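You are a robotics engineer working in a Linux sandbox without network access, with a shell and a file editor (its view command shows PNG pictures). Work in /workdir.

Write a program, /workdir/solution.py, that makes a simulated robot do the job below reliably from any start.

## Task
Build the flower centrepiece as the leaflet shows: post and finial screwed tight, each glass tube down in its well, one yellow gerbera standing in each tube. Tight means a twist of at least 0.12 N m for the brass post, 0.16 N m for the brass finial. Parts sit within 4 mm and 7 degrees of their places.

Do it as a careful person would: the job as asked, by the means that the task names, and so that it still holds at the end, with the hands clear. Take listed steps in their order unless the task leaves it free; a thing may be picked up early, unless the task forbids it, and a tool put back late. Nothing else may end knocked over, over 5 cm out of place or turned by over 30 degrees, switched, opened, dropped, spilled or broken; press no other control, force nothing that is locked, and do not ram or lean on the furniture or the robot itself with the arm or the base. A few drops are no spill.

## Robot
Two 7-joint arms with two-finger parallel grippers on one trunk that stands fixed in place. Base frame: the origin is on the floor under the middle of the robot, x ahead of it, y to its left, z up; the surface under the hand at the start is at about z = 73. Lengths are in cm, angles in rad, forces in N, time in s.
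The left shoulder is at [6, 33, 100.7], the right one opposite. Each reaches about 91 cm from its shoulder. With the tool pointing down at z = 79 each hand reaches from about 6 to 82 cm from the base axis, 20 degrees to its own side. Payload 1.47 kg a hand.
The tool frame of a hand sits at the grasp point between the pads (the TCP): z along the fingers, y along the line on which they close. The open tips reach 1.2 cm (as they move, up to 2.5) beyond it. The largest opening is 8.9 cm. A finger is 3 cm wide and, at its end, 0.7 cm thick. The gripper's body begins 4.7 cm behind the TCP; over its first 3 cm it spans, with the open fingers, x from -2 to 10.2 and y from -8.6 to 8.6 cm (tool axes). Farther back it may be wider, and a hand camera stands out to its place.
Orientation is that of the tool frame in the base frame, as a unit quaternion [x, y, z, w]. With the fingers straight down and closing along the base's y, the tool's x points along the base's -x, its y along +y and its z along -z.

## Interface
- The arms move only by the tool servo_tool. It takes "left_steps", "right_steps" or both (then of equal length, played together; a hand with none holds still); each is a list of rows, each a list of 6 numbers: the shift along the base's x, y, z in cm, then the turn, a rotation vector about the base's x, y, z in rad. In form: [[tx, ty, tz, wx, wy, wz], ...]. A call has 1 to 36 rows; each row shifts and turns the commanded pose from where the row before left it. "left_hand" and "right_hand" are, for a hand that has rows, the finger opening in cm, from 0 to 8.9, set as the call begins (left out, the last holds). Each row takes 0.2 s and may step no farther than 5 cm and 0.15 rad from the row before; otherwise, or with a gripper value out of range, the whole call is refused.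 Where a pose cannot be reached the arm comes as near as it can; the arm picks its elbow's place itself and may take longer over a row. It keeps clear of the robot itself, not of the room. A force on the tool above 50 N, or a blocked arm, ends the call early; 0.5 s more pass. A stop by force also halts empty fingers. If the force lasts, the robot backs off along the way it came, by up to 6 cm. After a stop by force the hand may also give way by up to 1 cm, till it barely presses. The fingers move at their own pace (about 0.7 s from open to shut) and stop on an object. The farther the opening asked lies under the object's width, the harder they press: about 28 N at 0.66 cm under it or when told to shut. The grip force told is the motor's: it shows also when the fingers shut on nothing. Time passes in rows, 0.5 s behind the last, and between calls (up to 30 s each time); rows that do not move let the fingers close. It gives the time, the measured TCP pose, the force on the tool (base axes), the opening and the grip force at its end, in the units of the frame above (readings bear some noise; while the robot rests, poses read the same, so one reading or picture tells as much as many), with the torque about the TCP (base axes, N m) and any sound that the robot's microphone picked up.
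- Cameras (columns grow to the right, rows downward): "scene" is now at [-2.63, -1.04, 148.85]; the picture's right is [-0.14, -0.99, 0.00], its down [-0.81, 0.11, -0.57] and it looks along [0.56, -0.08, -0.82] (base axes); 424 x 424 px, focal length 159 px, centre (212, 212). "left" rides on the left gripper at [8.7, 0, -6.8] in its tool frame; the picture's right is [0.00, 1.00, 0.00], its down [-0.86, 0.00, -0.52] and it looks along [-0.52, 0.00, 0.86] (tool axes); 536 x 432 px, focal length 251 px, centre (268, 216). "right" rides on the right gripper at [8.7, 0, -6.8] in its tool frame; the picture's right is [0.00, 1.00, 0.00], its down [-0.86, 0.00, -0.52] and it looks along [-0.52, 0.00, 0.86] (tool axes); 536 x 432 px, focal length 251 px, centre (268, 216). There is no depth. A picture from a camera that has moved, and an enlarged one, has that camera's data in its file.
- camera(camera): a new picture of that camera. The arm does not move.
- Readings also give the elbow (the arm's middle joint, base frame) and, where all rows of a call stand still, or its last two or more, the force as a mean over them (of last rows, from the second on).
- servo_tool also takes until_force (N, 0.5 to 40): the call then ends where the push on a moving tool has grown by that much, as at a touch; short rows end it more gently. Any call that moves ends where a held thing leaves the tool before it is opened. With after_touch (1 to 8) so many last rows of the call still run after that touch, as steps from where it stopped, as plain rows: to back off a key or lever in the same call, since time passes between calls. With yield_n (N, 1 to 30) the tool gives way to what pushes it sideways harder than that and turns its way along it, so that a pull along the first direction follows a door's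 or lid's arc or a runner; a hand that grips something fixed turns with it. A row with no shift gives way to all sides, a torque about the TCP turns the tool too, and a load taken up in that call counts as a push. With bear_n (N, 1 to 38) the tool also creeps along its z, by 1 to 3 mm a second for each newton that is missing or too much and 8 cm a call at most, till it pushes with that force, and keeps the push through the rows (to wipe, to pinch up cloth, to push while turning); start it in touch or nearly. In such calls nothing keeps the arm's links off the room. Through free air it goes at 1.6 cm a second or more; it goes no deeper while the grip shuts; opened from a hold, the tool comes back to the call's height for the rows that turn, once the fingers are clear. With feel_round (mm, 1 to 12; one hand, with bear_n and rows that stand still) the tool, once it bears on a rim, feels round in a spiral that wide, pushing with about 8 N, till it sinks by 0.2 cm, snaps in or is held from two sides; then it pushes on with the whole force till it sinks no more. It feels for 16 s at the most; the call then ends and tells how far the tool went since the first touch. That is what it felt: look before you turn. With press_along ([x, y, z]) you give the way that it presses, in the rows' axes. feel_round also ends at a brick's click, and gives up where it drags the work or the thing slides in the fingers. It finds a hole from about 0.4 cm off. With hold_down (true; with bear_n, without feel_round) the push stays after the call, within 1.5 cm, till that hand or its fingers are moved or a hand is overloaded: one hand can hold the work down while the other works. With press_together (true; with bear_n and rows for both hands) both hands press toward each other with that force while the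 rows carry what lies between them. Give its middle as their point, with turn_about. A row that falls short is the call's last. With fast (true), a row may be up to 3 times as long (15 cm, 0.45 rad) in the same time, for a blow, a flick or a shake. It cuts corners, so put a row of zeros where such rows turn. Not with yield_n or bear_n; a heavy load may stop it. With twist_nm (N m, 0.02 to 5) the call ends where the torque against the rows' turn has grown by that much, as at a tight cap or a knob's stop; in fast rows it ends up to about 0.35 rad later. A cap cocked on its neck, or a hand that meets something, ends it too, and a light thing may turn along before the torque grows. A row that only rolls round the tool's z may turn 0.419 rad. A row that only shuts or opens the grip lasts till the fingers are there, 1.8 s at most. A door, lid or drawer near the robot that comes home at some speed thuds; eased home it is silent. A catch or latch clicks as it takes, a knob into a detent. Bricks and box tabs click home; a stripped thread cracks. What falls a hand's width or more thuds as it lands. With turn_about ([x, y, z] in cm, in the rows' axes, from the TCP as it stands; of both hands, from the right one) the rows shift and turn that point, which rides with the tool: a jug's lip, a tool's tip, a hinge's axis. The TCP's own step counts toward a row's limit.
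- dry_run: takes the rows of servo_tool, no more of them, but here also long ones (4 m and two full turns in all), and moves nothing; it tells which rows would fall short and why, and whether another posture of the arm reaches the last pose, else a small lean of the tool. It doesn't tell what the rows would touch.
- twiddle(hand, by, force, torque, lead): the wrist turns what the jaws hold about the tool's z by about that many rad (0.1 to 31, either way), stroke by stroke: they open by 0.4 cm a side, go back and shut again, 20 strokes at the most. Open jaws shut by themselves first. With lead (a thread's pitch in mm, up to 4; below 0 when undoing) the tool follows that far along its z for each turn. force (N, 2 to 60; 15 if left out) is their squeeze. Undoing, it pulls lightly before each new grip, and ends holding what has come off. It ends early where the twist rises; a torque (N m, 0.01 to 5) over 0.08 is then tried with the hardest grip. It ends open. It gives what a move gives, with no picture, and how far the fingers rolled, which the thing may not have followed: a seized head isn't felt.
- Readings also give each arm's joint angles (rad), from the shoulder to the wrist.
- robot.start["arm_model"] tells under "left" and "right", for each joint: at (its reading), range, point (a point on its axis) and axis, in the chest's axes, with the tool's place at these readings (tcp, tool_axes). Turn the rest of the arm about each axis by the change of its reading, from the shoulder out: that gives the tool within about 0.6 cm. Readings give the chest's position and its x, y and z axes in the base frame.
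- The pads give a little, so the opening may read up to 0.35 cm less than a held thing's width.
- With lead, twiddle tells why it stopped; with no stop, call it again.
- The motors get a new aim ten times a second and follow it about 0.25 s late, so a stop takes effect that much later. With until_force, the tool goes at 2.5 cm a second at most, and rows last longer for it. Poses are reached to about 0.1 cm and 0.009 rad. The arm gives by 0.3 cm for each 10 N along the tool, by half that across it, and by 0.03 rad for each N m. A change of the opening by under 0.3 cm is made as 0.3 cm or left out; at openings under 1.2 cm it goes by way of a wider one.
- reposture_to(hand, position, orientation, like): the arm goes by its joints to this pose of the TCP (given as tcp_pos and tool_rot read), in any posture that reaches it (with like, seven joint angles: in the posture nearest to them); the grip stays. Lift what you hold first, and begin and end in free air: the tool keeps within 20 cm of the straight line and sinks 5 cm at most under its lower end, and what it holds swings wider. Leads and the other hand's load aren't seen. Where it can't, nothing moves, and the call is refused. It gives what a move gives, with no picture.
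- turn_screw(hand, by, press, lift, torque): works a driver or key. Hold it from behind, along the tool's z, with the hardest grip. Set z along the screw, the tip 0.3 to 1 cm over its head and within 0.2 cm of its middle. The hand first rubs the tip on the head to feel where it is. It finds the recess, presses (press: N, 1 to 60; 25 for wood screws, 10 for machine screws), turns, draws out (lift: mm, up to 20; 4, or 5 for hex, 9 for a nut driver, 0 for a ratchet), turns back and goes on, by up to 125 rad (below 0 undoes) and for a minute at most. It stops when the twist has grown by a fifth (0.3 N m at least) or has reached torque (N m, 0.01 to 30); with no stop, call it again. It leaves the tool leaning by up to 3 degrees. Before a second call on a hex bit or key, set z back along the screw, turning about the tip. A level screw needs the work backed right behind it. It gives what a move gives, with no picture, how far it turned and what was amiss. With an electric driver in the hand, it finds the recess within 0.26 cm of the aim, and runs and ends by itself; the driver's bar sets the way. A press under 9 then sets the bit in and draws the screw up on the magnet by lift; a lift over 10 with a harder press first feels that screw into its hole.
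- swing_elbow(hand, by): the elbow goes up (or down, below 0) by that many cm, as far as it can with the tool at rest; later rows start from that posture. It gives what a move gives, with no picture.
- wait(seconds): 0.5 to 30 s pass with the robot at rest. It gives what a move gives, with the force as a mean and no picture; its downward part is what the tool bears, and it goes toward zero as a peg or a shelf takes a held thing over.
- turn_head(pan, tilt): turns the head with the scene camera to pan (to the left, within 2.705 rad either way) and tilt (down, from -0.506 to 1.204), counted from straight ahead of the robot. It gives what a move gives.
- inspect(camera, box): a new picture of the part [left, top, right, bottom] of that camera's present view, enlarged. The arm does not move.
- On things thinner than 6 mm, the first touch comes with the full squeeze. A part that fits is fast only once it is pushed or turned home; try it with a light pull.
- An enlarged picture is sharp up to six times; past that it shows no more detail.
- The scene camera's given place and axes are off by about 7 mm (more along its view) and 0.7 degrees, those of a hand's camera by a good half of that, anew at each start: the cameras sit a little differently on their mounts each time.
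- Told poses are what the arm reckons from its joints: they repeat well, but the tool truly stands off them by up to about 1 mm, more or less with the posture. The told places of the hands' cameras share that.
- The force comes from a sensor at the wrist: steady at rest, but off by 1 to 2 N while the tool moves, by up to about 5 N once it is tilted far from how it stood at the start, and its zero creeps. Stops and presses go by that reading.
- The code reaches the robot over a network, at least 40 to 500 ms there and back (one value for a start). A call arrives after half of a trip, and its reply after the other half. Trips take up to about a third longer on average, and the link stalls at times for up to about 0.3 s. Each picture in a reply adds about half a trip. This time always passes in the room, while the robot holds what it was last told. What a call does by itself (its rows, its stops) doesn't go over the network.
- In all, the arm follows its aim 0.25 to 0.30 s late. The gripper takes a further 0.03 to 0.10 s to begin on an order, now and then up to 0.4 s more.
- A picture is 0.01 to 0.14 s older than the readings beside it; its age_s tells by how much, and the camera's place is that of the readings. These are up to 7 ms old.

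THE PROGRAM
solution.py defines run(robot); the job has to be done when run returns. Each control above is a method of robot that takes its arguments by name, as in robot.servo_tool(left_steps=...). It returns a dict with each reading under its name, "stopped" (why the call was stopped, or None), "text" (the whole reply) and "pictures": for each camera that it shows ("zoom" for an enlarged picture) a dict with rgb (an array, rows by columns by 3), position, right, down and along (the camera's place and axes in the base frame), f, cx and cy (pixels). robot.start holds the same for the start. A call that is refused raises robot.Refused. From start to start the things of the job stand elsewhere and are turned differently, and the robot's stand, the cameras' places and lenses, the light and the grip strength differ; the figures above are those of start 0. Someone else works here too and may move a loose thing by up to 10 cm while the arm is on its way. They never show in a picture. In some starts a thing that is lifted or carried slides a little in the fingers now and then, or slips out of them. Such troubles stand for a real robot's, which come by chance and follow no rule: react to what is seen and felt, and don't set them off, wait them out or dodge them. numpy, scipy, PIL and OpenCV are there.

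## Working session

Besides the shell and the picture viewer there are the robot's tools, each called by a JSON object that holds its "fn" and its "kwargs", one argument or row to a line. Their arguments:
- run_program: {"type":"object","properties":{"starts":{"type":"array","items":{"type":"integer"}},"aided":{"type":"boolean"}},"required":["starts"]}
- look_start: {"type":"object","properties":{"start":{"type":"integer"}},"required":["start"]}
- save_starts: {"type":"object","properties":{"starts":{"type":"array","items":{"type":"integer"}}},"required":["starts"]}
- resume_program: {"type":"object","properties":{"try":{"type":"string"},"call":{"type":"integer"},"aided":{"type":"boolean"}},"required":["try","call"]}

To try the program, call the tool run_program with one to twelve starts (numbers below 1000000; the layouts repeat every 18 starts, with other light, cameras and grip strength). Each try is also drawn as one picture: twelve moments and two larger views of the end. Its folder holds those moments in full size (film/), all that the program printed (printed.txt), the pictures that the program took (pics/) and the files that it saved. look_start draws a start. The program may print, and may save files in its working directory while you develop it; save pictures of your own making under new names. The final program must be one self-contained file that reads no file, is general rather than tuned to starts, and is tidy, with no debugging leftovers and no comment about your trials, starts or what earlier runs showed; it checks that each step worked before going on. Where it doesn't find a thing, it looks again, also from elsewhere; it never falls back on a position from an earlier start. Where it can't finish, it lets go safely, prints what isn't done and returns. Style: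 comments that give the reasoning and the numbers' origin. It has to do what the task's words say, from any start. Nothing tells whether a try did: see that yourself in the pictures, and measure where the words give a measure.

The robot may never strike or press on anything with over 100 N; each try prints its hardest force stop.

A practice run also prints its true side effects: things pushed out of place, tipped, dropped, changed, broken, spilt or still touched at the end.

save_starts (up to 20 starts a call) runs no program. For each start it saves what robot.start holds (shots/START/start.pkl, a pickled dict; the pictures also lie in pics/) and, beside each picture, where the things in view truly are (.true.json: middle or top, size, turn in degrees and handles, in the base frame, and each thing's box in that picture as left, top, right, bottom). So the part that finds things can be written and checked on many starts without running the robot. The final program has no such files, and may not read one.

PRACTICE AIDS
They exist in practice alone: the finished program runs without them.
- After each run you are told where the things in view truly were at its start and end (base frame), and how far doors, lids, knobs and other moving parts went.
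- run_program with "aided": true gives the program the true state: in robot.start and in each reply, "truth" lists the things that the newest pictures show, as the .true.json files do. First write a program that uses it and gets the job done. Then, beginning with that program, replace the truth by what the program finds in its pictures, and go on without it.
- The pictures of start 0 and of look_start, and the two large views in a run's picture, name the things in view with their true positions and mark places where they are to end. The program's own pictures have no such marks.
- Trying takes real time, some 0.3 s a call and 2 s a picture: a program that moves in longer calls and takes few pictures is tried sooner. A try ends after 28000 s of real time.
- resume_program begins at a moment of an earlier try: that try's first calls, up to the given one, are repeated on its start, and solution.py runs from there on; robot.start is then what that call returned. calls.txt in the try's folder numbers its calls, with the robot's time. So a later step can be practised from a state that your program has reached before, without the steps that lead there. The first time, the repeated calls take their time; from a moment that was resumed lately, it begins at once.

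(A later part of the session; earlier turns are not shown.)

```bash
cd /workdir && cat src/p2_view.py src/p3_fit.py src/p4_things.py
```

```text
QUIET = 12.0  # added to all colours, this keeps the grain of dark parts small in their ratios


class View:
    """A picture with the place of the camera that took it."""

    def __init__(self, picture, arm):
        self.arm, self.gap = arm, arm.gap
        self.rgb = picture["rgb"]
        self.told_place = picture["position"] - arm.offset
        self.told_axes = unit(np.array([picture["right"], picture["down"], picture["along"]]))
        self.focal = picture["f"]
        self.centre = np.array([picture["cx"], picture["cy"]]) - 0.5

    def camera(self, mount=None):
        """The camera's true place and axes (as rows)."""
        mount = self.arm.mount if mount is None else mount
        return (self.told_place + mount[:3] @ self.told_axes,
                Rotation.from_rotvec(mount[3:]).as_matrix() @ self.told_axes)

    def project(self, points, mount=None):
        place, axes = self.camera(mount)
        local = (points - place) @ axes.T
        return local[..., :2] / np.maximum(local[..., 2:], 0.5) * self.focal + self.centre

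    def scale(self, point):
        """Pixels per cm at this point."""
        place, axes = self.camera()
        return self.focal / max((point - place) @ axes[2], 0.5)

    def smooth(self, blur=0.8):
        """The picture with the foot's marble as neutral, and NaN on the hand's own fingers."""
        image = cv2.GaussianBlur(self.rgb.astype(np.float32), (0, 0), blur) / self.arm.white
        hidden = np.zeros(image.shape[:2], np.uint8)
        to_base = CAMERA_AXES.T @ self.told_axes
        for box in hand_boxes(self.gap)[:-4]:
            corners = np.array(list(itertools.product(*(box.reshape(3, 2) + [-0.25, 0.25]))))
            pixels = self.project((corners - CAMERA_AT) @ to_base + self.told_place)
            cv2.fillConvexPoly(hidden, cv2.convexHull(pixels.round().astype(np.int32)), 1)
        image[hidden > 0] = np.nan
        return image + QUIET

    def tones(self):
        """Redness, yellowness and brightness, as logarithms: shade then changes only the last."""
        red, green, blue = np.moveaxis(np.log(self.smooth()), -1, 0)
        return np.dstack([red - green, green - blue, (red + green + blue) / 3])

    def read(self, image, points):
        """The image's values where it shows these points; NaN outside it."""
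        return resample(image, self.project(np.asarray(points).reshape(1, -1, 3)))[0].reshape(
            np.shape(points)[:-1] + image.shape[2:])

    def lay(self, image, plan, z):
        """The image as it falls on a plan at height z; NaN outside it."""
        place, axes = self.camera()
        lens = np.array([[self.focal, 0, self.centre[0]], [0, self.focal, self.centre[1]], [0, 0, 1]])
        grid = np.array([[0, plan.cell, 0], [plan.cell, 0, 0], plan.point((0, 0), z) - place]).T
        return cv2.warpPerspective(image, lens @ axes @ grid, plan.x.shape[::-1], borderValue=(np.nan,) * 4,
                                   flags=cv2.INTER_LINEAR | cv2.WARP_INVERSE_MAP)

    def steepness(self, x, y, z):
        """The cosine of the angle between the vertical and the ray to a point."""
        place = self.camera()[0]
        return (place[2] - z) / np.sqrt((place[0] - x) ** 2 + (place[1] - y) ** 2 + (place[2] - z) ** 2)

    def shows(self, point):
        """Whether a point is in the picture and not behind the fingers."""
        return bool(np.isfinite(self.read(self.smooth(), point)).all())


def resample(image, pixels):
    return cv2.remap(image, pixels.astype(np.float32), None, cv2.INTER_LINEAR, borderValue=(np.nan,) * 4)


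# Redness and yellowness with the marble as neutral: brass (0.2, 1.0), petals (0.3, 1.5),
# wood (0.2, 0.3) to (0.35, 0.55), stems (-0.25, 0.4).
def is_gold(tones):
    return (tones[..., 1] - tones[..., 0] > 0.45) & (tones[..., 0] > -0.03)


def is_green(tones):
    return (tones[..., 0] < -0.12) & (tones[..., 1] > 0.14)


class Plan:
    """A grid over a level rectangle, on which pictures are laid to compare them."""

    def __init__(self, low, high, cell):
        self.cell = cell
        self.x, self.y = np.meshgrid(np.arange(low[0], high[0], cell), np.arange(low[1], high[1], cell), indexing="ij")

    def index(self, points):
        """The cells under these points, as an index into a map."""
        cells = np.round((np.asarray(points)[..., :2] - [self.x[0, 0], self.y[0, 0]]) / self.cell).astype(int)
        return tuple(np.moveaxis(np.clip(cells, 0, np.array(self.x.shape) - 1), -1, 0))

    def offsets(self, radius):
        """The x and y of a square kernel's cells."""
        span = np.arange(-int(radius / self.cell) - 1, int(radius / self.cell) + 2) * self.cell
        return np.meshgrid(span, span, indexing="ij")

    def moved(self, field, shift):
        """A map that holds at each cell the field's value at that cell plus the shift."""
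        matrix = np.float32([[1, 0, -shift[1] / self.cell], [0, 1, -shift[0] / self.cell]])
        return cv2.warpAffine(field, matrix, field.shape[::-1])

    def peaks(self, score, least, spacing):
        """The cells of the score's peaks, best first."""
        score, cells = np.nan_to_num(score), []
        while score.max() > least and len(cells) < 12:
            cell = np.unravel_index(score.argmax(), score.shape)
            cells.append(cell)
            score = np.where(np.hypot(self.x - self.x[cell], self.y - self.y[cell]) < spacing, 0, score)
        return cells

    def point(self, cell, z):
        return np.array([self.x[cell], self.y[cell], z])


def directions(field, faint):
    """Level a field of edges or lines, and tell where it is seen.

    Each is a complex number of twice its normal's angle, so that it reads alike
    from either side.  Its size is brought near 1 once it is well above faint:
    a clear edge then counts no less than a glaring one.
    """
    seen = np.isfinite(field)
    field = np.where(seen, field, 0)
    return field / (np.abs(field) + faint), seen.astype(np.float32)


def edges(plan, view, z, faint):
    """The edges in the plane at height z; faint is a contrast per cm."""
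    flat = view.lay(np.log(view.smooth()), plan, z)
    flat -= cv2.GaussianBlur(flat, (0, 0), 0.35 / plan.cell)  # takes out the soft slopes of shadows
    along_x, along_y = np.gradient(flat, plan.cell, axis=(0, 1))
    return directions(((along_x + 1j * along_y) ** 2).mean(-1), faint ** 2)


def dark_lines(plan, view, z):
    """The thin dark lines in the plane at height z, from the brightness's curvature."""
    flat = cv2.GaussianBlur(view.lay(np.log(view.smooth(0.6)).mean(-1), plan, z), (0, 0), 0.08 / plan.cell)
    along_x, along_y = np.gradient(flat, plan.cell)
    (xx, xy), yy = np.gradient(along_x, plan.cell), np.gradient(along_y, plan.cell, axis=1)
    return directions((xx - yy + 2j * xy) * (xx + yy > 0), 1.5)


def correlate(image, kernel):
    return cv2.filter2D(image.astype(np.float32), -1, kernel.astype(np.float32), borderType=cv2.BORDER_CONSTANT)


def ring_votes(plan, field, seen, radius, width):
    """Per cell: how well edges run round it at this radius, and how much of that ring is seen."""
    x, y = plan.offsets(radius + 2 * width)
    ring = np.exp(-0.5 * ((np.hypot(x, y) - radius) / width) ** 2)
    ring /= ring.sum()
    angle = 2 * np.arctan2(y, x)
    return correlate(field.real, ring * np.cos(angle)) + correlate(field.imag, ring * np.sin(angle)), correlate(seen, ring)


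def five_fold(plan, score):
    """The best mean of a score over five places on the wells' circle, and the angle that gives it."""
    angles = np.arange(0.0, 72.0, 2.0)
    best, angle = np.full(score.shape, -1.0), np.zeros(score.shape)
    for turn in angles:
        mean = sum(plan.moved(score, shift) for shift in five_places(np.zeros(3), turn)) / 5
        angle[mean > best] = turn
        best = np.maximum(best, mean)
    return best, angle


def five_places(centre, angle):
    return centre + WELL_CIRCLE * heading(angle + 72.0 * np.arange(5))


# What sets a thing off from its surroundings, as weights on red, green and blue.
DARKER = np.array([-1.0, -1.0, -1.0]) / 3
WARMER = np.array([1.0, 0.3, -1.0])
YELLOWER = np.array([0.5, 0.5, -1.0])
GREENER = np.array([-0.5, 1.0, -0.5])


def circle(centre, radius, axis=UP, count=60):
    across = unit(np.cross(axis, UP if abs(axis[2]) < 0.9 else heading(0.0)))
    angle = np.linspace(0, 2 * np.pi, count, endpoint=False)[:, None]
    return centre + radius * (np.cos(angle) * across + np.sin(angle) * np.cross(axis, across))


def turned(base, axis, outline):
    """Points on a turned body, from its outline of (radius, height) pairs."""
    return np.concatenate([circle(base + height * axis, radius, axis, 36) for radius, height in outline])


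class Trace:
    """Where one picture shows the edge of one convex body, near its expected outline."""

    COUNT = 48

    def __init__(self, view, smooth, body, cue, reach):
        corners = view.project(body)
        hull = cv2.convexHull(corners.astype(np.float32), returnPoints=False)[:, 0]
        sides = corners[np.roll(hull, -1)] - corners[hull]
        lengths = np.linalg.norm(sides, axis=1)
        ends = np.cumsum(lengths)
        along = (np.arange(self.COUNT) + 0.5) / self.COUNT * ends[-1]
        side = np.searchsorted(ends, along)
        self.view, self.first, self.second = view, hull[side], np.roll(hull, -1)[side]
        self.blend = (1 - (ends[side] - along) / lengths[side])[:, None]
        self.normal = unit(sides[side])[:, ::-1] * [1, -1]
        self.scale = view.scale(body.mean(0))
        expected = self.outline(body)
        self.normal *= np.sign(((expected - expected.mean(0)) * self.normal).sum())

        # Read the colours along each normal, in half pixels from inside to outside.
        count = int(2 * max(reach * self.scale, 2.0))
        steps = np.arange(-count - 2, count + 3) / 2
        pixels = expected[:, None] + steps[None, :, None] * self.normal[:, None]
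        colours = resample(smooth, pixels)
        self.visible = np.isfinite(colours).all((1, 2))
        colours = np.nan_to_num(colours, nan=1.0)
        drop = (colours[:, :-4] - colours[:, 4:]) / colours.mean(1, keepdims=True)
        strength = np.sqrt((drop ** 2).mean(-1)) if cue is None else drop @ cue
        steps = steps[2:-2]
        best = (strength * (1 - 0.4 * (steps / steps[-1]) ** 2)).argmax(1)
        self.found = self.visible & (best > 0) & (best < len(steps) - 1) & (strength.max(1) > 0.025)
        best = np.clip(best, 1, len(steps) - 2)
        before, peak, after = (strength[np.arange(self.COUNT), best + k] for k in (-1, 0, 1))
        between_steps = np.clip((after - before) / np.maximum(4 * peak - 2 * before - 2 * after, 1e-6), -1, 1)
        self.edge = expected + (steps[best] + between_steps / 2)[:, None] * self.normal

    def outline(self, body, mount=None):
        return self.view.project(body[self.first] * (1 - self.blend) + body[self.second] * self.blend, mount)

    def misses(self, body, mount=None):
        """How far the body's outline lies outside each edge that was found, in pixels."""
        return ((self.outline(body, mount) - self.edge) * self.normal).sum(1)[self.found]


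def fit(views, shape, guess, spread, reaches, calibrate=False):
    """Lay a shape's outlines on the edges in the pictures.

    shape turns the parameters into a list of (convex body, cue).  spread is how
    far each may stray from its guess, and reaches are the shrinking distances
    in which edges are sought.  To calibrate, the last six parameters are the
    camera's mount.  Returns the parameters and, per picture and body, the
    share of the outline that has its edge where it should.
    """
    values = guess = np.array(guess, float)
    spread = np.array(spread, float)
    smooths = [view.smooth() for view in views]

    def trace(reach):
        if calibrate:
            views[0].arm.mount = values[-6:].copy()
        return [[Trace(view, smooth, body, cue, reach) for body, cue in shape(values)]
                for view, smooth in zip(views, smooths)]

    def misses(trial, traces, tolerance):
        bodies, mount = shape(trial), trial[-6:] if calibrate else None
        parts = [one.misses(body, mount) / max(tolerance * one.scale, 0.6)
                 for row in traces for one, (body, _) in zip(row, bodies)]
        # Stray edges weigh in by their logarithm only; the pull toward the guess stays a square.
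        edges = np.concatenate(parts)
        return np.r_[np.sign(edges) * np.sqrt(np.log1p(edges ** 2)), (trial - guess) / spread]

    for reach in reaches:
        values = least_squares(misses, values, x_scale=spread, args=(trace(reach), reach / 5), max_nfev=12).x
    shares = [[(np.abs(one.misses(body)) < max(0.08 * one.scale, 1.0)).sum() / max(one.visible.sum(), one.COUNT / 2)
               for one, (body, _) in zip(row, shape(values))] for row in trace(0.3)]
    return values, np.array(shares)


class Turned:
    """A part that is round about an axis, which runs from its base to its top."""

    def __init__(self, base, axis=UP):
        self.base, self.axis = np.array(base, float), unit(np.array(axis, float))

    def at(self, height):
        return self.base + height * self.axis

    @property
    def middle(self):
        return self.at(self.length / 2)

    @property
    def upright(self):
        return self.axis[2] > 0.97

    def sight(self):
        """The middle and the radius of what a close look should show."""
        return self.middle, self.length / 2 + 1.5

    def bodies(self):
        return [turned(self.base, self.axis, outline) for outline in self.outlines]

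    def shape(self):
        return [(body, YELLOWER) for body in self.bodies()]

    def surface(self):
        """Points all over the part, for keeping clear of it."""
        rings = []
        for outline in self.outlines:
            radii, heights = np.array(outline).T
            for height in np.linspace(heights[0], heights[-1], int(np.ptp(heights) / 0.8) + 2):
                radius = np.interp(height, heights, radii)
                rings.append(circle(self.at(height), radius, self.axis, int(radius * 8) + 2))
        return np.concatenate(rings)

    def freedom(self):
        """How far a fit may shift the part in x, y and z, swing it and tilt it (rad).

        One picture tells little of the distance, so the height and the tilt are held.
        """
        return [1.0, 1.0, 0.005, 0.001 if self.upright else 0.3, 0.001]

    def varied(self, change):
        side = unit(np.cross(UP if abs(self.axis[2]) < 0.9 else heading(0.0), self.axis))
        axis = unit(self.axis + change[3] * side + change[4] * np.cross(self.axis, side))
        return type(self)(self.middle + change[:3] - axis * self.length / 2, axis)


class Post(Turned):
    name, length, radius = "post", POST_LENGTH, POST_R
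    outlines = (((POST_R, 0.0), (POST_R, POST_BODY)), ((STUD_R, POST_BODY), (STUD_R, POST_LENGTH)))


class Finial(Turned):
    name, length, radius = "finial", FINIAL_HEIGHT, FINIAL_R
    outlines = (FINIAL_OUTLINE,)


class Tube(Turned):
    name, length, radius = "tube", TUBE_LENGTH, TUBE_R
    outlines = (((TUBE_R, 0.0), (TUBE_R, TUBE_LENGTH)),)

    def shape(self):
        """From above a standing tube is a dark ring; a lying one shows faint sides."""
        if not self.upright:
            return [(self.bodies()[0], None)]
        return [(circle(self.at(TUBE_LENGTH), TUBE_R), DARKER)]

    def sight(self):
        return (self.at(TUBE_LENGTH), 3.0) if self.upright else super().sight()

    def freedom(self):
        """The sharp rim does tell its height: the tube may stand on the table, in the stand or in a well."""
        return [1.0, 1.0, 0.4, 0.001, 0.001] if self.upright else super().freedom()


class Flower(Turned):
    name, length, radius = "flower", FLOWER_LENGTH, STEM_R
    outlines = (((STEM_R, 0.0), (STEM_R, STEM_LENGTH)),
                ((STEM_R, STEM_LENGTH), (1.2, HEAD_AT - 0.1), (HEAD_R, HEAD_AT), (HEAD_R, FLOWER_LENGTH)))

    def shape(self, length=STEM_LENGTH):
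        """The stem, and its end once more: that short edge alone tells the place along it."""
        return [(turned(self.base, self.axis, ((STEM_R, 0.0), (STEM_R, end))), GREENER) for end in (length, 1.0)]


class FiveFold:
    """A part with five places round its middle, the first of them at the given angle."""

    upright, axis = True, UP

    def __init__(self, base, angle):
        self.base = self.middle = np.array(base, float)
        self.angle = float(angle)

    def places(self, z):
        return five_places(at_height(self.base, z), self.angle)

    def freedom(self):
        return [1.0, 1.0, 0.03, 8.0]

    def varied(self, change):
        return type(self)(self.base + change[:3], self.angle + change[3])


class Holder(FiveFold):
    name, radius = "holder", HUB_R

    def at(self, height):
        return self.base + height * UP

    def sight(self):
        return self.base, WELL_CIRCLE + RING_OUT + 1.0

    def shape(self):
        rings = self.places(self.base[2] + RING_HEIGHT)
        return [(turned(ring, -UP, ((RING_OUT, 0.0), (RING_OUT, RING_HEIGHT))), DARKER) for ring in rings]

    def surface(self):
        top = self.base + RING_HEIGHT * UP
        rings = self.places(top[2])
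        return np.concatenate([circle(ring, RING_OUT, count=16) for ring in rings]
                              + [np.linspace(top, ring, 8) for ring in rings]
                              + [circle(self.base + HUB_HEIGHT * UP, HUB_R, count=12)])


class Foot(FiveFold):
    """The foot; once the holder is on, twist is how far its rings are turned from the wells."""

    name = "foot"

    def __init__(self, base, angle, twist=None):
        super().__init__(base, angle)
        self.twist = twist

    def holder(self):
        return Holder(at_height(self.base, POST_TOP), self.angle + self.twist)

    def tube(self, index):
        """A tube as it stands in a well, led by its ring."""
        well = self.places(WELL_BOTTOM)[index]
        return Tube(well, self.holder().places(POST_TOP + RING_HEIGHT / 2)[index] - well)

    def flower(self, index):
        """A flower as it stands in a tube, leaning outward and so away from the others."""
        tube, outward = self.tube(index), heading(self.angle + 72.0 * index)
        return Flower(tube.at(TUBE_FLOOR), tube.axis + np.radians(FLOWER_LEAN) * outward)

    def shape(self):
        """The top's rim, the five wells under their chamfers, and the rings over them."""
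        return ([(circle(at_height(self.base, FOOT_TOP), FOOT_R, count=120), WARMER)]
                + [(circle(well, WELL_R), None) for well in self.places(FOOT_TOP - 0.15)]
                + ([] if self.twist is None else self.holder().shape()))

    def freedom(self):
        return super().freedom() + [4.0]

    def varied(self, change):
        return Foot(self.base + change[:3], self.angle + change[3], None if self.twist is None else self.twist + change[4])

    def surface(self):
        top = at_height(self.base, FOOT_TOP)
        return np.concatenate([circle(top, radius, count=int(radius * 8)) for radius in np.arange(1.5, FOOT_R + 0.1)]
                              + [[at_height(top, FOOT_STUD_TOP)]])


def refine(thing, views, reaches=(0.6, 0.3, 0.15), spread=None):
    """The thing as these pictures show it, and the share of each of its outlines that they bear out."""
    spread = spread or thing.freedom()
    change, shares = fit(views, lambda trial: thing.varied(trial).shape(), np.zeros(len(spread)), spread, reaches)
    return thing.varied(change), shares.mean(0)


def best_views(views, point, count=4):
    """Those of the pictures that show a point most nearly from above."""
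    ranked = sorted(views, key=lambda view: -view.steepness(*point))
    return list(itertools.islice((view for view in ranked if view.shows(point)), count))
```

```bash
cd /workdir && cat src/p5_find.py src/p6_scene.py
```

```text
SEARCH_LOW, SEARCH_HIGH = (20.0, -75.0), (92.0, 50.0)  # the top that the hands can reach


def find_foot(views, ring_z=FOOT_TOP, ring_r=WELL_R):
    """The foot: a big round edge with five small ones inside, its wells or the holder's rings."""
    plan = Plan(SEARCH_LOW, SEARCH_HIGH, 0.2)
    rim = sum(np.array(ring_votes(plan, *edges(plan, view, FOOT_TOP, 0.3), FOOT_R, 0.15)) for view in views)
    small = sum(np.array(ring_votes(plan, *edges(plan, view, ring_z, 0.3), ring_r, 0.15)) for view in views)
    five, angle = five_fold(plan, small[0] / (small[1] + 0.5))
    # The foot scores 0.35 to 0.6 here, and nothing else above 0.2.
    for cell in plan.peaks(np.minimum(rim[0] / (rim[1] + 0.5), 2 * five), 0.24, FOOT_R):
        return Foot(plan.point(cell, TABLE), angle[cell])
    return None


def find_holder(views, table):
    """The holder: five dark rings that are light inside."""
    plan = Plan(SEARCH_LOW, SEARCH_HIGH, 0.2)
    dark = seen = 0
    for view in views:
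        flat = view.lay(view.tones()[..., 2].copy(), plan, TABLE + 0.5)
        weight = np.isfinite(flat) * np.clip(view.steepness(plan.x, plan.y, TABLE) - 0.7, 0, 1)
        dark, seen = dark + weight * np.nan_to_num(np.clip((table[2] - flat) / 0.9, 0, 1)), seen + weight
    dark = dark / (seen + 0.02)
    radius = np.hypot(*plan.offsets(RING_OUT))
    wall, inside = (radius > RING_IN) & (radius < RING_OUT), radius < 0.9
    five, angle = five_fold(plan, correlate(dark, wall / wall.sum() - inside / inside.sum()))
    score = np.minimum(five, cv2.blur(dark.astype(np.float32), (9, 9)))
    for cell in plan.peaks(score, 0.25, WELL_CIRCLE):
        holder = Holder(plan.point(cell, TABLE), angle[cell])
        holder, shares = refine(holder, best_views(views, holder.base))
        if shares.mean() > 0.4:
            return holder
    return None


def find_standing_tubes(views):
    """Likely tubes with their scores, best first: dark rings that line up at the height of a rim."""
    plan = Plan(SEARCH_LOW, SEARCH_HIGH, 0.1)
    score = np.zeros(plan.x.shape)
    for z in (TABLE + TUBE_LENGTH, TABLE + TUBE_LENGTH + 0.5):  # on the table, or in the wooden stand
        total = weight = 0
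        for view in views:
            votes, seen = ring_votes(plan, *dark_lines(plan, view, z), (TUBE_R + TUBE_BORE_R) / 2, 0.1)
            # A rim is dark only from above.  The root lets no single picture carry the vote.
            steep = np.clip((view.steepness(plan.x, plan.y, z) - 0.72) / 0.2, 0, 1)
            total, weight = total + steep * np.sqrt(np.maximum(votes * seen, 0)), weight + steep * seen
        score = np.maximum(score, (total / (weight + 0.35)) ** 2)
    return [(Tube(plan.point(cell, TABLE)), score[cell]) for cell in plan.peaks(score, 0.2, 2 * TUBE_R - 0.2)]


def find_lying_tubes(views, see_through):
    """Likely lying tubes, best first: two faint parallel edges on a top that shows through."""
    plan = Plan(SEARCH_LOW, SEARCH_HIGH, 0.15)
    field = weight = 0
    for view in views:
        one, seen = edges(plan, view, TABLE + TUBE_R, 0.1)
        steep = np.clip(view.steepness(plan.x, plan.y, TABLE) - 0.7, 0, 1)
        field, weight = field + one * steep, weight + seen * steep
    field = field / (weight + 0.1)
    clear = see_through(plan)
    x, y = plan.offsets(TUBE_LENGTH / 2 + 0.5)
    score, angle = np.zeros(plan.x.shape), np.zeros(plan.x.shape)
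    for turn in np.arange(0.0, 180.0, 6.0):
        cos, sin = heading(turn)[:2]
        along, across = x * cos + y * sin, y * cos - x * sin
        lengthwise = -(field * np.exp(-2j * np.radians(turn))).real
        quarters = [(np.abs(across - side) < 0.3) & (np.abs(along - end) < TUBE_LENGTH / 4)
                    for side in (-1.15, 1.15) for end in (-TUBE_LENGTH / 4, TUBE_LENGTH / 4)]
        inside = (np.abs(across) < 1.0) & (np.abs(along) < TUBE_LENGTH / 2 - 0.5)
        votes = np.array([correlate(lengthwise, quarter / quarter.sum()) for quarter in quarters])
        votes = (votes.min(0) + votes.mean(0)) / 2 * (votes.min(0) > 0.05) * correlate(clear, inside / inside.sum()) ** 3
        angle[votes > score] = turn
        score = np.maximum(score, votes)
    return [(Tube(plan.point(cell, TABLE + TUBE_R) - TUBE_LENGTH / 2 * heading(angle[cell]), heading(angle[cell])),
             score[cell]) for cell in plan.peaks(score, 0.12, 4.0)]


class Volume:
    """The space over the table, with the colours that the survey's pictures give each voxel.

    A voxel that all pictures show as gold or green lies in a thing of that
    colour; one through which some picture shows the table is empty.
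    """

    def __init__(self, views, table):
        self.plan = Plan(SEARCH_LOW, SEARCH_HIGH, 0.3)
        self.levels = np.arange(TABLE + 0.2, TABLE + 13.0, 0.4)
        counts = np.zeros((len(self.levels), *self.plan.x.shape, 4), np.float32)
        for view in views:
            tones = view.tones()
            bare = (np.linalg.norm(tones[..., :2] - table[:2], axis=-1) < 0.085) & (tones[..., 2] > table[2] - 0.9)
            masks = np.dstack([is_gold(tones), is_green(tones), bare, np.isfinite(tones[..., 0])]).astype(np.float32)
            for count, z in zip(counts, self.levels):
                count += np.nan_to_num(view.lay(masks, self.plan, z))
        gold, green, self.bare, self.seen = np.moveaxis(counts, -1, 0)
        self.gold = (gold > 0.7 * self.seen) & (self.seen > 1.5)
        self.green = (green > 0.55 * self.seen) & (self.seen > 1.5)

    def blobs(self, mask, highest, least):
        """The points of each lump that begins below a height, if it has enough voxels."""
        labels, count = ndimage.label(ndimage.binary_dilation(mask), np.ones((3, 3, 3)))
        level, row, column = np.nonzero(mask)
        points = np.c_[self.plan.x[row, column], self.plan.y[row, column], self.levels[level]]
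        lumps = (points[labels[mask] == label] for label in range(1, count + 1))
        return [lump for lump in lumps if len(lump) >= least and lump[:, 2].min() < highest]

    def see_through(self, plan):
        """Where, on a finer plan, nothing opaque lies on the table."""
        return (self.bare[0] > 0.15 * self.seen[0])[self.plan.index(np.dstack([plan.x, plan.y]))]

    def ground(self, things):
        """Maps of the bare table and of the height of all that is not one of these things."""
        plan = self.plan
        bare = self.bare[0] > 0.9
        heights = np.cumprod(self.bare < 0.9, axis=0).sum(0) * 0.4
        heights[heights > 12.5] = 27.0  # taller than the volume: as tall as a leaflet

        # The table reaches as far as its colour does.  What hides its far part is a leaflet,
        # which leans back by 36 degrees.
        body = ndimage.binary_opening(bare, np.ones((5, 5)))
        labels, _ = ndimage.label(body)
        body = labels == np.bincount(labels[body]).argmax()
        across = body.sum(0) * plan.cell > 8.0
        near = np.percentile(np.where(body, plan.x, np.inf).min(0)[across], 20)
        on_table = (plan.x > near + 0.6) & ndimage.binary_erosion(across, iterations=3)[None]
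        far = np.where(body, plan.x, -np.inf).max(0)
        heights = np.where(plan.x > far, np.minimum((plan.x - far) * 1.4, 27.0), heights) * on_table
        for thing in things:
            footprint = np.ones(plan.x.shape, bool)
            points = thing.surface()
            footprint[plan.index(points[points[:, 2] < TABLE + 2.2])] = False
            heights[ndimage.distance_transform_edt(footprint) * plan.cell < 1.0] = 0.0
        return bare & on_table, ndimage.grey_opening(heights, (3, 3))


def principal(points):
    """The middle of a lump, its long direction, and its extent along that."""
    centre = points.mean(0)
    direction = np.linalg.svd(points - centre, full_matrices=False)[2][0]
    along = (points - centre) @ direction
    return centre + direction * (along.max() + along.min()) / 2, direction, float(np.ptp(along))


def gold_share(views, points):
    return float(np.mean([is_gold(view.read(view.tones(), points)).mean() for view in views]))


def find_flowers(views, volume):
    """The lying flowers: long green lumps with petals at one end."""
    flowers = []
    for lump in volume.blobs(volume.green & (volume.levels < TABLE + 7)[:, None, None], TABLE + 5, 30):
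        centre, direction, length = principal(lump)
        if not 8.0 < length < 19.0:
            continue
        near = best_views(views, centre)
        both = [Flower(centre - way * length / 2, way) for way in (direction, -direction)]
        petals = [gold_share(near, np.linspace(one.at(HEAD_AT - 0.8), one.at(HEAD_AT + 1.2), 8)) for one in both]
        flower, shares = refine(both[int(np.argmax(petals))], near, spread=[1.0, 1.0, 0.5, 0.2, 0.1])
        if max(petals) > 0.2 and shares[0] > 0.4:
            flowers.append(flower)
    return flowers


def has_flower(tube, views):
    """Whether petals spread over a tube.  Glare can bleach their redness, so only their yellowness counts."""
    head = tube.at(TUBE_FLOOR + HEAD_AT + 0.4)
    disc = np.concatenate([circle(head, radius) for radius in (1.0, 1.6, 2.2)])
    tones = np.array([view.read(view.tones(), disc) for view in best_views(views, head, 3)]).reshape(-1, 3)
    tones = tones[np.isfinite(tones[:, 0])]
    note("head", len(tones), np.mean((tones[:, 1] > 0.4) & (tones[:, 0] > -0.15)).round(2))
    return len(tones) > 0 and np.mean((tones[:, 1] > 0.4) & (tones[:, 0] > -0.15)) > 0.55


def find_brass(views, volume, flowers, foot):
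    """The loose post and finial, each as the gold lump and attitude that fits it best."""
    best = {}
    for lump in volume.blobs(volume.gold, TABLE + 3.5, 60):
        centre, direction, length = principal(lump * [1, 1, 0])
        if length > 10.0 or apart(centre, foot.base) < 1.0 or any(apart(centre, one.at(HEAD_AT)) < 1.5 for one in flowers):
            continue
        floor = FOOT_TOP if apart(centre, foot.base) < FOOT_R else TABLE
        spot = at_height(lump.mean(0), floor)
        if length > 4.2:
            guesses = [Post(spot + POST_R * UP - way * POST_BODY / 2, way) for way in (direction, -direction)]
        else:
            guesses = [Post(spot), Finial(spot)]
        near = best_views(views, spot)
        thing, shares = max((refine(guess, near) for guess in guesses), key=lambda fitted: fitted[1].mean())
        if shares.mean() > best.get(thing.name, (0.45, None))[0]:
            best[thing.name] = (shares.mean(), thing)
    return {name: thing for name, (_, thing) in best.items()}



# A grip: the point at a height on the thing's axis lies at a depth past the TCP.  The turn is the
# hand's yaw, counted from the axis if the thing lies.  The fingers come down at the opening.
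Grip = collections.namedtuple("Grip", "height depth turn lean roll opening")

MARGIN = 0.35  # the least room that the hand keeps; close looks place things to about 0.1 cm
AMPLE = 1.5  # more room than this is no gain


def grip_pose(thing, grip):
    yaw = grip.turn + (0.0 if thing.upright else bearing(thing.axis))
    pose = pose_at(thing.at(grip.height), wrap(yaw), grip.lean, grip.roll)
    return shifted(pose, -grip.depth * fingers(pose))


def hand_room(pose, gap, obstacles):
    """How far the hand stays from the obstacles, and all but its finger tips from the table."""
    local = (obstacles - pose[:3]) @ tool_axes(*pose[3:])
    boxes = hand_boxes(gap)
    low, high = boxes[:, 0::2], boxes[:, 1::2]
    local = local[((local > low.min(0) - AMPLE) & (local < high.max(0) + AMPLE)).all(1)][:, None]
    room = np.linalg.norm(np.maximum(np.maximum(low - local, local - high), 0), axis=-1).min(initial=AMPLE)
    return min(room, hand_corners(pose, gap)[32:, 2].min() - TABLE)


class Load:
    """A thing as it sits in the fingers, which centre it between them."""

    def __init__(self, thing, pose, grip):
        axes = tool_axes(*pose[3:])
        self.thing, self.taken_at, self.grip = thing, pose, grip
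        self.base = (thing.base - pose[:3]) @ axes * [1, 0, 1]
        self.axis = unit(thing.axis @ axes * [1, 0, 1])
        self.points = (thing.surface() - pose[:3]) @ axes

    def surface(self, pose):
        return pose[:3] + self.points @ tool_axes(*pose[3:]).T

    def at(self, pose):
        """The thing where it is with the hand at this pose."""
        axes = tool_axes(*pose[3:])
        if isinstance(self.thing, Holder):
            return Holder(pose[:3] + axes @ self.base, self.thing.angle + pose[3] - self.taken_at[3])
        return type(self.thing)(pose[:3] + axes @ self.base, axes @ self.axis)

    def standing(self, base, yaw):
        """The pose of the hand at which the thing stands upright on this point."""
        lean = np.degrees(np.arctan2(self.axis[0], -self.axis[2]))
        return pose_at(base - tool_axes(yaw, lean) @ self.base, wrap(yaw), lean)

    def lying(self, spot, yaw):
        """The pose of the hand at which the thing lies with its middle over this spot."""
        lean = np.degrees(np.arctan(self.axis[2] / self.axis[0]))
        middle = tool_axes(yaw, lean) @ (self.base + self.axis * self.thing.length / 2)
        return pose_at(at_height(spot, TABLE + self.thing.radius) - middle, wrap(yaw), lean)


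class Scene:
    """What stands where, and how a hand gets about in it."""

    def __init__(self):
        self.foot = None
        self.loose = []  # the parts that lie about
        self.stacked = 0  # how many of post, holder and finial are on the foot
        self.fast = 0  # how many of them are screwed or clamped tight
        self.tubes, self.flowers = set(), set()  # the wells that hold one
        self.clutter = np.zeros((0, 3))  # points on everything else
        self.bare = np.zeros((0, 3))  # points on the bare table

    def of_kind(self, kind):
        return [thing for thing in self.loose if isinstance(thing, kind)]

    def built(self):
        """The centrepiece as far as it is built."""
        foot = self.foot
        if foot is None:
            return []
        stack = [Post(at_height(foot.base, FOOT_TOP)), self.stacked > 1 and foot.holder(),
                 Finial(at_height(foot.base, HUB_TOP))]
        return ([foot] + stack[:self.stacked] + [foot.tube(index) for index in self.tubes]
                + [foot.flower(index) for index in self.flowers])

    def obstacles(self, without=()):
        things = [thing for thing in self.loose + self.built() if thing not in without]
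        return np.concatenate([self.clutter] + [thing.surface() for thing in things])

    def ceiling(self):
        """The height above which neither a part nor the centrepiece is in the way."""
        return 2.0 + (WELL_BOTTOM + TUBE_FLOOR + FLOWER_LENGTH if self.flowers else HUB_TOP + FINIAL_HEIGHT)

    def way(self, arm, goal, gap, obstacles, load=None, start=None):
        """A way to a pose: straight up, across above everything, and straight down.

        start is a pose with its joints, if not the present ones.  Returns the
        three waypoints and the joints at the last, or None if there is no way.
        """
        start, joints = start or (arm.pose, arm.joints)
        tree = KDTree(obstacles) if len(obstacles) else None
        turn = wrap(goal[3] - start[3])
        for turn in (turn, turn - np.copysign(360.0, turn)):  # the short way round may run the wrist to its stop
            goal = np.r_[goal[:3], start[3] + turn, goal[4:]]
            sweep = [start] + between(start, goal, np.inf, 30.0)
            hang = max(pose[2] - hand_corners(pose, gap)[:, 2].min() for pose in sweep)
            if load:
                hang = max([hang] + [pose[2] - load.surface(pose)[:, 2].min() for pose in sweep])
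            for level in self.ceiling() + hang + np.array([0.0, 12.0]):
                up, over = (shifted(pose, max(level - pose[2], 0.0) * UP) for pose in (start, goal))
                across, down = between(up, over, 2.5, 4.0), between(over, goal, 2.0)
                track = arm.chain.follow(joints, between(start, up, 2.5) + across + down)
                if track is None:
                    break
                if any(hand_room(pose, gap, obstacles) < MARGIN for pose in down):
                    return None
                links = np.concatenate([arm.chain.links(joints) for joints in track[::2] + track[-1:]])
                if links[:, 2].min() < TABLE + LINK_R + 1.0 or (tree and tree.query(links)[0].min() < LINK_R + 1.0):
                    break
                if all(hand_room(pose, gap, obstacles) > 1.0
                       and not (load and tree and tree.query(load.surface(pose))[0].min() < 1.0) for pose in across):
                    return [up, over, goal], track[-1]
        return None

    def ways(self, arm, goals, gap, obstacles, load=None, start=None, tries=20):
        """The ways to those of the (cost, pose, label) goals that have one, roomiest and cheapest first."""
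        rooms = [hand_room(pose, gap, obstacles) for _, pose, _ in goals]
        ranked = sorted((cost - rooms[index] + 3.0 * sum(alike(pose, other) for other in arm.shunned), index)
                        for index, (cost, pose, _) in enumerate(goals) if rooms[index] > MARGIN)
        for _, index in ranked[:tries]:
            _, pose, label = goals[index]
            way = self.way(arm, pose, gap, obstacles, load, start)
            if way:
                yield way[0], way[1], label

    def choose_grip(self, arm, thing, grips, places, obstacles):
        """The best of the (cost, grip) pairs with which the thing can be taken and brought to one of its places."""
        opening = grips[0][1].opening
        goals = [(cost, grip_pose(thing, grip), grip) for cost, grip in grips]
        for way, joints, grip in self.ways(arm, goals, opening, obstacles, tries=60):
            load = Load(thing, way[-1], grip)
            if next(self.ways(arm, places(load), opening, obstacles, load, (way[-1], joints)), None):
                return grip
        return None

    def spots(self, arm, without, least):
        """(Cost, point) pairs of bare places with at least this much room: open and handy ones are cheap."""
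        room = KDTree(self.obstacles([without])[:, :2]).query(self.bare[:, :2])[0]
        reach = np.linalg.norm(self.bare[:, :2] - arm.shoulder[:2], axis=1)
        cost = np.where(room > least, 0.15 * np.maximum(10.0 - room, 0) + 0.06 * np.maximum(np.abs(reach - 45) - 10, 0), np.inf)
        cost += 0.005 * np.linalg.norm(self.bare - without.middle, axis=1)
        spots = []
        while np.isfinite(cost.min(initial=np.inf)) and len(spots) < 12:
            spots.append((cost.min(), self.bare[cost.argmin()]))
            cost[np.linalg.norm(self.bare - spots[-1][1], axis=1) < 4.0] = np.inf
        return spots


def grips_for(thing, to_stand=False):
    """The (cost, grip) pairs that suit a thing as it stands or lies."""
    opening = 2 * thing.radius + 2.0
    if isinstance(thing, Flower):
        # The stem is best held above the part that goes into the tube.  The more the hand leans over the
        # head, the lower it must hold the stem to clear the petals, and the farther the flower has to slide.
        holds = [(0.0, 11.9, 18.0), (0.1, 12.1, 9.0), (0.2, 12.3, 0.0), (1.0, 11.0, 27.0), (1.4, 10.0, 34.0)]
        holds += [(cost, height, lean) for cost, height in ((1.5, 10.0), (2.0, 8.5)) for lean in (0.0, 9.0, 18.0, 27.0)]
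        return [(cost + abs(roll) / 30 + turn / 400, Grip(height, 1.6, turn, lean if turn else -lean, roll, opening))
                for cost, height, lean in holds for turn in (0.0, 180.0) for roll in (0.0, -12.0, 12.0, -22.0, 22.0)]
    if thing.upright:
        # The finger tips end a little above what lies round the part once it is in its place.
        tips = {"post": 3.0, "holder": RING_HEIGHT + 0.2, "finial": 1.1, "tube": TUBE_LENGTH - 2.4}[thing.name]
        leans = (0.0, 6.0) if isinstance(thing, Holder) else (0.0, 10.0, 20.0, 30.0)
        return [(abs(turn) / 400 + lean / 25, Grip(tips + 1.6 * np.sin(np.radians(lean)), 2.45, turn, lean, 0.0, opening))
                for turn in np.arange(-165.0, 166.0, 15.0) for lean in leans]
    if to_stand:
        # The hand leans over the top end, so that it leans as far the other way once the thing stands.
        heights = (3.0, 2.2) if isinstance(thing, Post) else (6.5, 5.0)
        choices = [(cost + index / 5, height, turn, lean) for index, height in enumerate(heights)
                   for cost, turn, lean in ((0.0, 180.0, 45.0), (0.1, 180.0, 55.0), (0.2, 180.0, 35.0), (0.5, 180.0, 65.0),
                                            (0.5, 0.0, -35.0), (0.6, 0.0, -25.0), (0.8, 0.0, -15.0))]
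    else:
        middle = POST_BODY / 2 if isinstance(thing, Post) else thing.length / 2
        choices = [(abs(lean) / 60 + abs(shift) / 5, middle + shift + np.cos(np.radians(turn)) * lean / 30, turn, lean)
                   for turn in (0.0, 180.0) for lean in (0.0, 15.0, -15.0, 30.0, 45.0) for shift in (0.0, -1.2, 1.2)]
    grips = []
    for cost, height, turn, lean in choices:
        # As deep as leaves the tips' lower edge 0.25 cm above the table.
        cos, sin = np.cos(np.radians(lean)), abs(np.sin(np.radians(lean)))
        grips.append((cost, Grip(height, 2.45 - (thing.radius - 0.25 - 1.6 * sin) / cos, turn, lean, 0.0, opening)))
    return grips
```

```bash
cd /workdir && cat src/p7_worker.py
```

```text
HOME = {"left": (40.0, 39.6, 108.0), "right": (40.0, -39.6, 108.0)}  # high over the table's two ends
HOME_JOINTS = [0.0, -0.5, 0.0, 1.9, 0.0, 1.2, 0.0]  # elbow up, every joint far from its stops
SURVEY_X = (36.0, 53.0, 70.0)
SURVEY_Y = {"right": (-52.0, -33.0, -14.0), "left": (43.0, 24.0, 5.0)}
SURVEY_HEIGHT = 39.0  # keeps the finger tips above the leaflet


class Worker:
    """The two arms in the scene: getting about, looking, taking and setting down."""

    def __init__(self, robot):
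        self.robot, self.scene = robot, Scene()
        self.left, self.right = Arm(robot, "left"), Arm(robot, "right")
        self.calibrated = False
        self.table = None  # its tones
        self.surveys = 0

    def home(self, arm):
        if apart(arm.pose, HOME[arm.side]) < 0.5 and arm.pose[2] > HOME[arm.side][2] - 0.5:
            return
        arm.move(shifted(arm.pose, max(HOME[arm.side][2] - arm.pose[2], 0.0) * UP))
        arm.update(self.robot.reposture_to(hand=arm.side, position=list(HOME[arm.side]), like=HOME_JOINTS,
                                         orientation=list(Rotation.from_matrix(tool_axes(0, 0)).as_quat())))
        arm.rebase()

    def obstacles(self, arm, without=()):
        other = self.left if arm is self.right else self.right
        return np.concatenate([self.scene.obstacles(without), other.surface()])

    def travel(self, arm, goals, opening=None, without=(), legs=3):
        """Go to the best of the (cost, pose, label) goals, or with two legs to above it; returns its pose and label."""
        gap = arm.load.grip.opening if arm.load else opening or arm.gap
        for _ in range(2):
            for way, _, label in self.scene.ways(arm, goals, gap, self.obstacles(arm, without), arm.load):
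                arm.goal = way[-1]
                for leg, pose in enumerate(way[:legs]):
                    if np.abs(pose - arm.pose).max() > 0.01:
                        arm.go(pose, step=3.0 if arm.load else 4.0, opening=opening if leg else None)
                return way[-1], label
            self.home(arm)  # its posture may be what stands in the way
        raise Setback(f"the {arm.side} hand finds no clear way")

    def look(self, arm, target, radius, leans=(CAMERA_TILT,), distance=22.0):
        """An enlarged picture of a point from above."""
        outward = bearing(target - arm.shoulder)
        goals = [(rank + abs(turn) / 90 + back / 5, viewpoint(target, distance + back, outward + turn, lean), None)
                 for rank, lean in enumerate((*leans, 42.0)) for turn in (0, -35, 35, -70, 70) for back in (0, 6)]
        self.travel(arm, goals, OPEN)
        return arm.photo(target, radius)

    def overview(self, arm):
        """Pictures of this hand's half of the table.  Each new survey takes them from other places."""
        shift = [0.0, -5.0, 4.0][self.surveys % 3]
        views = []
        for column, y in enumerate(SURVEY_Y[arm.side]):
            for x in SURVEY_X[::(-1) ** column]:
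                pose = viewpoint(np.array([x - abs(shift) / 2, y + shift, TABLE]), SURVEY_HEIGHT, 0.0)
                if arm.chain.follow(arm.joints, between(arm.pose, pose, 3.0)):
                    arm.go(pose, opening=OPEN)
                    views.append(arm.photo())
        self.home(arm)
        return views

    def calibrate(self, arm, views, viewpoints, foot_known):
        """Find how the camera sits on its mount: it must show the same foot from every side."""
        foot = self.scene.foot
        top = at_height(foot.base, FOOT_TOP)
        views = [view for view in views if view.arm is arm and view.steepness(*top) > 0.8 and view.shows(top)]
        for distance, yaw, lean in viewpoints:
            way = self.scene.way(arm, viewpoint(top, distance, yaw, lean), OPEN, self.obstacles(arm))
            if way:
                arm.go(way[0][-1])
                views.append(arm.photo(top, FOOT_R + 1.5))
        self.home(arm)
        # The mount is off by about 0.4 cm and 0.4 degrees.
        spread = np.r_[np.array(foot.freedom()) * (0.02 if foot_known else 1.0), [0.6] * 3, [0.012] * 3]
        values, shares = fit(views, lambda trial: foot.varied(trial).shape(), np.zeros(len(spread)), spread,
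                             (1.6, 0.8, 0.4, 0.2, 0.15), calibrate=True)
        note("calibrate", arm.side, len(views), values.round(3), shares.mean(1).round(2))
        if len(views) < 2 or shares.mean(1).min() < 0.3:
            arm.mount = np.zeros(6)
            raise Setback(f"the {arm.side} camera's pictures of the foot do not agree")
        self.scene.foot = foot.varied(values)
        marble = np.nanmedian(np.concatenate([view.read(view.smooth() - QUIET, circle(top, 3.2)) for view in views]), axis=0)
        arm.white = (arm.white * marble / marble.mean()).astype(np.float32)

    def survey(self):
        """Look over the whole table and note where everything is."""
        scene = self.scene
        views = self.overview(self.right) + self.overview(self.left)
        self.surveys += 1
        self.place_foot(views)
        if not self.calibrated:
            self.calibrate(self.right, views, ((40, 0, 31), (26, 0, 31), (27, 80, 0), (27, -80, 0), (27, 0, 0)), False)
            toward = bearing(scene.foot.base - self.left.shoulder)
            self.calibrate(self.left, views, ((38, toward, 40), (27, toward, 40), (28, toward + 30, 55), (26, toward - 40, 45),
                                              (27, toward, 15)), True)
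            self.calibrated = True
            ring = circle(scene.foot.base, FOOT_R + 2.5)
            self.table = np.nanmedian(np.concatenate([view.read(view.tones(), ring) for view in best_views(views, scene.foot.base)]), axis=0)

        volume = Volume(views, self.table)
        flowers = find_flowers(views, volume)
        brass = find_brass(views, volume, flowers, scene.foot)
        parts = [brass.get("post"), find_holder(views, self.table), brass.get("finial")]
        # A part that lies about has come off the stack.
        scene.stacked = next((index for index in range(scene.fast, scene.stacked) if parts[index]), scene.stacked)
        if scene.stacked < 2:
            scene.foot.twist = None
        scene.loose = flowers + [thing for thing in parts[scene.stacked:] if thing]
        if scene.fast == 3:
            self.see_wells(views)
        standing = [tube for tube, _ in find_standing_tubes(views) if self.is_free(tube)]
        missing = 5 - len(scene.tubes)
        self.map_clutter(volume, standing[:missing])
        for tube in standing[:missing + 2]:
            if len(scene.of_kind(Tube)) < missing:
                self.confirm(tube, views)
        if len(scene.of_kind(Tube)) < missing:
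            for tube in [tube for tube, _ in find_lying_tubes(views, volume.see_through) if self.is_free(tube)][:missing + 2]:
                if len(scene.of_kind(Tube)) < missing:
                    self.confirm(tube, views)
        self.map_clutter(volume)
        note("survey", [(thing.name, thing.middle.round(1), thing.upright) for thing in scene.loose])

    def place_foot(self, views):
        """Find the foot in a survey's pictures, keeping the wells' numbers."""
        known = self.scene.foot
        foot = find_foot(views) if self.scene.stacked < 2 else find_foot(views, POST_TOP + RING_HEIGHT, RING_OUT)
        if foot is None and known is None:
            raise Setback("the foot is not to be seen")
        if known is not None:
            foot = known if foot is None else Foot(foot.base, known.angle + wrap(foot.angle - known.angle, 72.0), known.twist)
            foot = refine(foot, best_views(views, foot.base))[0]
        self.scene.foot = foot

    def see_wells(self, views):
        """Find anew which wells hold a tube and which tubes a flower."""
        scene = self.scene
        scene.flowers = {well for well in range(5) if has_flower(scene.foot.tube(well), views)}
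        for well in set(range(5)) - scene.flowers:
            scene.tubes.add(well)
            self.see_tube(well, self.look(self.right, *scene.foot.tube(well).sight()))

    def see_tube(self, well, view):
        """Check that a tube is down in this well.  One that stands too high counts as loose, to be put in anew."""
        place = self.scene.foot.tube(well)
        tube, shares = refine(place, [view])
        note("tube in well", well, (tube.at(TUBE_LENGTH) - place.at(TUBE_LENGTH)).round(2), shares.round(2))
        if shares.mean() < 0.5 or tube.base[2] > WELL_BOTTOM + 0.45:
            self.scene.tubes.remove(well)
            if shares.mean() >= 0.5:
                self.scene.loose.append(tube)

    def is_free(self, tube):
        """Whether no known thing takes up the place of this supposed tube."""
        points = np.concatenate([thing.surface() for thing in self.scene.loose + self.scene.built()])
        inside = np.linspace(tube.at(1.0), tube.at(TUBE_LENGTH - 1.0), 9)
        if tube.upright:  # from above, the holder's rings and the wells look much like a tube's rim
            return (apart(tube.base, self.scene.foot.base) > FOOT_R
                    and KDTree(points[:, :2]).query(tube.base[:2])[0] > 1.0
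                    and all(apart(tube.base, ring) > RING_OUT for holder in self.scene.of_kind(Holder) for ring in holder.places(0.0)))
        return KDTree(points).query(inside)[0].min() > 0.9

    def confirm(self, tube, views):
        """Take a supposed tube into the scene if a close look bears it out."""
        arm = self.left if tube.middle[1] > 15.0 else self.right
        try:
            view = self.look(arm, *tube.sight())
        except Setback:
            return
        tube, shares = refine(tube, [view])
        note("confirm", tube.base.round(2), tube.upright, shares.round(2))
        if shares.mean() > 0.5:
            self.scene.loose.append(tube)

    def map_clutter(self, volume, others=()):
        scene, plan = self.scene, volume.plan
        bare, heights = volume.ground(scene.loose + scene.built() + list(others))
        heights = ndimage.maximum_filter(heights, 2)
        points = np.dstack([plan.x, plan.y, TABLE + heights])[::3, ::3]
        scene.clutter = points[heights[::3, ::3] > 0]
        inner = ndimage.distance_transform_edt(ndimage.binary_closing(bare, iterations=2)) * plan.cell
        scene.bare = points[(inner[::3, ::3] > 3.5) & (heights[::3, ::3] == 0)]

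    def see(self, thing, views):
        """Bring the scene up to date with the newest of these pictures of a loose thing."""
        found = refine(thing, views, (0.8, 0.4, 0.2, 0.12))[0]
        shares = refine(found, views[-1:], ())[1]
        note("see", thing.name, found.base.round(2), found.axis.round(3), getattr(found, "angle", ""), shares.round(2))
        if shares.mean() < 0.4:
            raise Setback(f"the {thing.name} is not where it was")
        self.scene.loose[self.scene.loose.index(thing)] = found
        return found

    def see_foot(self, arm, view=None):
        foot = self.scene.foot
        view = view or arm.photo(at_height(foot.base, FOOT_TOP + 2.0), FOOT_R + 2.5)
        found, shares = refine(foot, [view], (0.8, 0.4, 0.2, 0.12))
        note("foot", found.base.round(2), round(found.angle, 1), found.twist, shares.round(2))
        if shares[0] < 0.3 or shares.mean() < 0.25:
            raise Setback("the foot is not where it was")
        self.scene.foot = found
        return view

    def take(self, arm, thing, places, to_stand=False):
        """Take a thing so that it can be brought to one of its places.  Returns False if no grip allows that."""
        scene = self.scene
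        target, radius = thing.sight()
        views = [self.look(arm, target, radius, (CAMERA_TILT,) if thing.upright else (13.0, CAMERA_TILT))]
        thing = self.see(thing, views)
        for _ in range(2):
            grip = scene.choose_grip(arm, thing, grips_for(thing, to_stand), places, self.obstacles(arm, [thing]))
            if grip:
                break
            self.home(arm)
        else:
            return False
        note("grip", thing.name, np.round(grip, 2))

        # Look once more from just above it: it may have been moved while the hand came.
        pose, _ = self.travel(arm, [(0.0, grip_pose(thing, grip), None)], grip.opening, [thing], legs=2)
        rise = max(4.0, thing.surface()[:, 2].max() + 1.5 - hand_corners(pose, grip.opening)[:, 2].min())
        arm.go(shifted(pose, rise * UP), opening=grip.opening)
        thing = self.see(thing, views + [arm.photo(target, radius)])
        pose = arm.unwrapped(grip_pose(thing, grip))
        arm.go(shifted(pose, (rise - 1.0) * UP))
        arm.go(shifted(pose, 0.8 * UP), until_force=6.0)
        arm.settle()
        arm.go(pose, step=0.4, until_force=6.0)
        gap = arm.grip(0.0)
        note("gripped", gap, arm.tcp - pose[:3], arm.force)
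        if not -0.45 < gap - 2 * thing.radius < 0.2:
            arm.grip(grip.opening)
            raise Setback(f"the fingers did not close on the {thing.name}")
        scene.loose.remove(thing)
        arm.load = Load(thing, arm.measured(), grip)
        return True

    def let_go(self, arm):
        opening, arm.load = arm.load.grip.opening, None
        arm.grip(opening)

    def set_down(self, arm, goals):
        """Lower the load on the table at the best of these goals, till it touches."""
        pose, _ = self.travel(arm, goals, legs=2)
        arm.go(shifted(pose, 3.0 * UP))
        stopped = arm.move(shifted(pose, -0.8 * UP), step=0.4, until_force=3.0)
        note("set down", stopped, arm.tcp - pose[:3], arm.force)
        arm.check_load()
        thing = arm.load.at(pose)
        self.let_go(arm)
        self.scene.loose.append(thing)
        arm.rise(6.0)

    def standing_places(self, arm, load):
        return [(cost + abs(yaw) / 300, load.standing(spot, yaw), None)
                for cost, spot in self.scene.spots(arm, load.thing, 4.0) for yaw in np.arange(-160.0, 161.0, 20.0)]

    def shift(self, arm, thing, places, to_stand=False):
        """Move a thing to another place on the table; returns False if it can't be taken."""
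        if not self.take(arm, thing, places, to_stand):
            return False
        self.set_down(arm, places(arm.load))
        return True

    def stand(self, arm, thing):
        """Stand a thing upright on an open spot."""
        return self.shift(arm, thing, lambda load: self.standing_places(arm, load), not thing.upright)

    def lay_open(self, arm, thing):
        """Lay a thing where a leaning hand has the room to take it and stand it up."""
        scene, obstacles = self.scene, self.obstacles(arm, [thing])

        def can_stand(spot, way):
            laid = type(thing)(at_height(spot, TABLE + thing.radius) - thing.length / 2 * heading(way), heading(way))
            grips = [(cost, grip) for cost, grip in grips_for(laid, True)
                     if hand_room(grip_pose(laid, grip), grip.opening, obstacles) > 2 * MARGIN]
            return grips and scene.choose_grip(arm, laid, grips, lambda load: [
                (0.0, load.standing(spot, way + turn), None) for turn in np.arange(0.0, 360.0, 30.0)], obstacles)

        self.home(arm)
        choices = ((cost, spot, bearing(arm.shoulder - spot) + turn) for cost, spot in scene.spots(
            arm, thing, thing.length / 2 + 1.5) for turn in (-70.0, 70.0, -35.0, 35.0, 0.0, -110.0, 110.0))
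        # A round thing rolls a little when it is let go, so the choice has to hold to either side.
        choices = list(itertools.islice((one for one in choices if can_stand(one[1], one[2] - 10.0)
                                         and can_stand(one[1], one[2] + 10.0)), 8))
        return bool(choices) and self.shift(arm, thing, lambda load: [
            (cost, load.lying(spot, way if load.axis[0] > 0 else way + 180.0), None) for cost, spot, way in choices])

    def in_order(self, kind):
        """The loose things of a kind, those nearest the foot first: they would be the most in the way later."""
        foot = self.scene.foot
        things = self.scene.of_kind(kind)
        if not things:
            raise Setback(f"no loose {kind.name} is to be seen")
        if kind is Flower:  # what counts is the room beyond the head, which the camera needs
            return sorted(things, key=lambda flower: apart(flower.at(HEAD_AT + 5.0), foot.base))
        return sorted(things, key=lambda thing: (not thing.upright, apart(thing.base, foot.base)))

    def fetch(self, arm, kind, places):
        """Take a part for one of its places, first standing it up or clearing the room round it if need be."""
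        for _ in range(8):
            if any(self.take(arm, thing, places) for thing in self.in_order(kind) if thing.upright or kind is Flower):
                return
            if kind is not Flower and not self.in_order(kind)[-1].upright:
                if self.stand(arm, self.in_order(kind)[-1]) or self.lay_open(arm, self.in_order(kind)[-1]):
                    continue
            middle = self.in_order(kind)[-1].middle
            near = [tube for tube in self.scene.of_kind(Tube) if tube.upright and 0.0 < apart(tube.base, middle) < 14.0]
            if not any(self.stand(arm, tube) for tube in sorted(near, key=lambda tube: apart(tube.base, middle))):
                break
        raise Setback(f"there is no room to take the {kind.name}")
```

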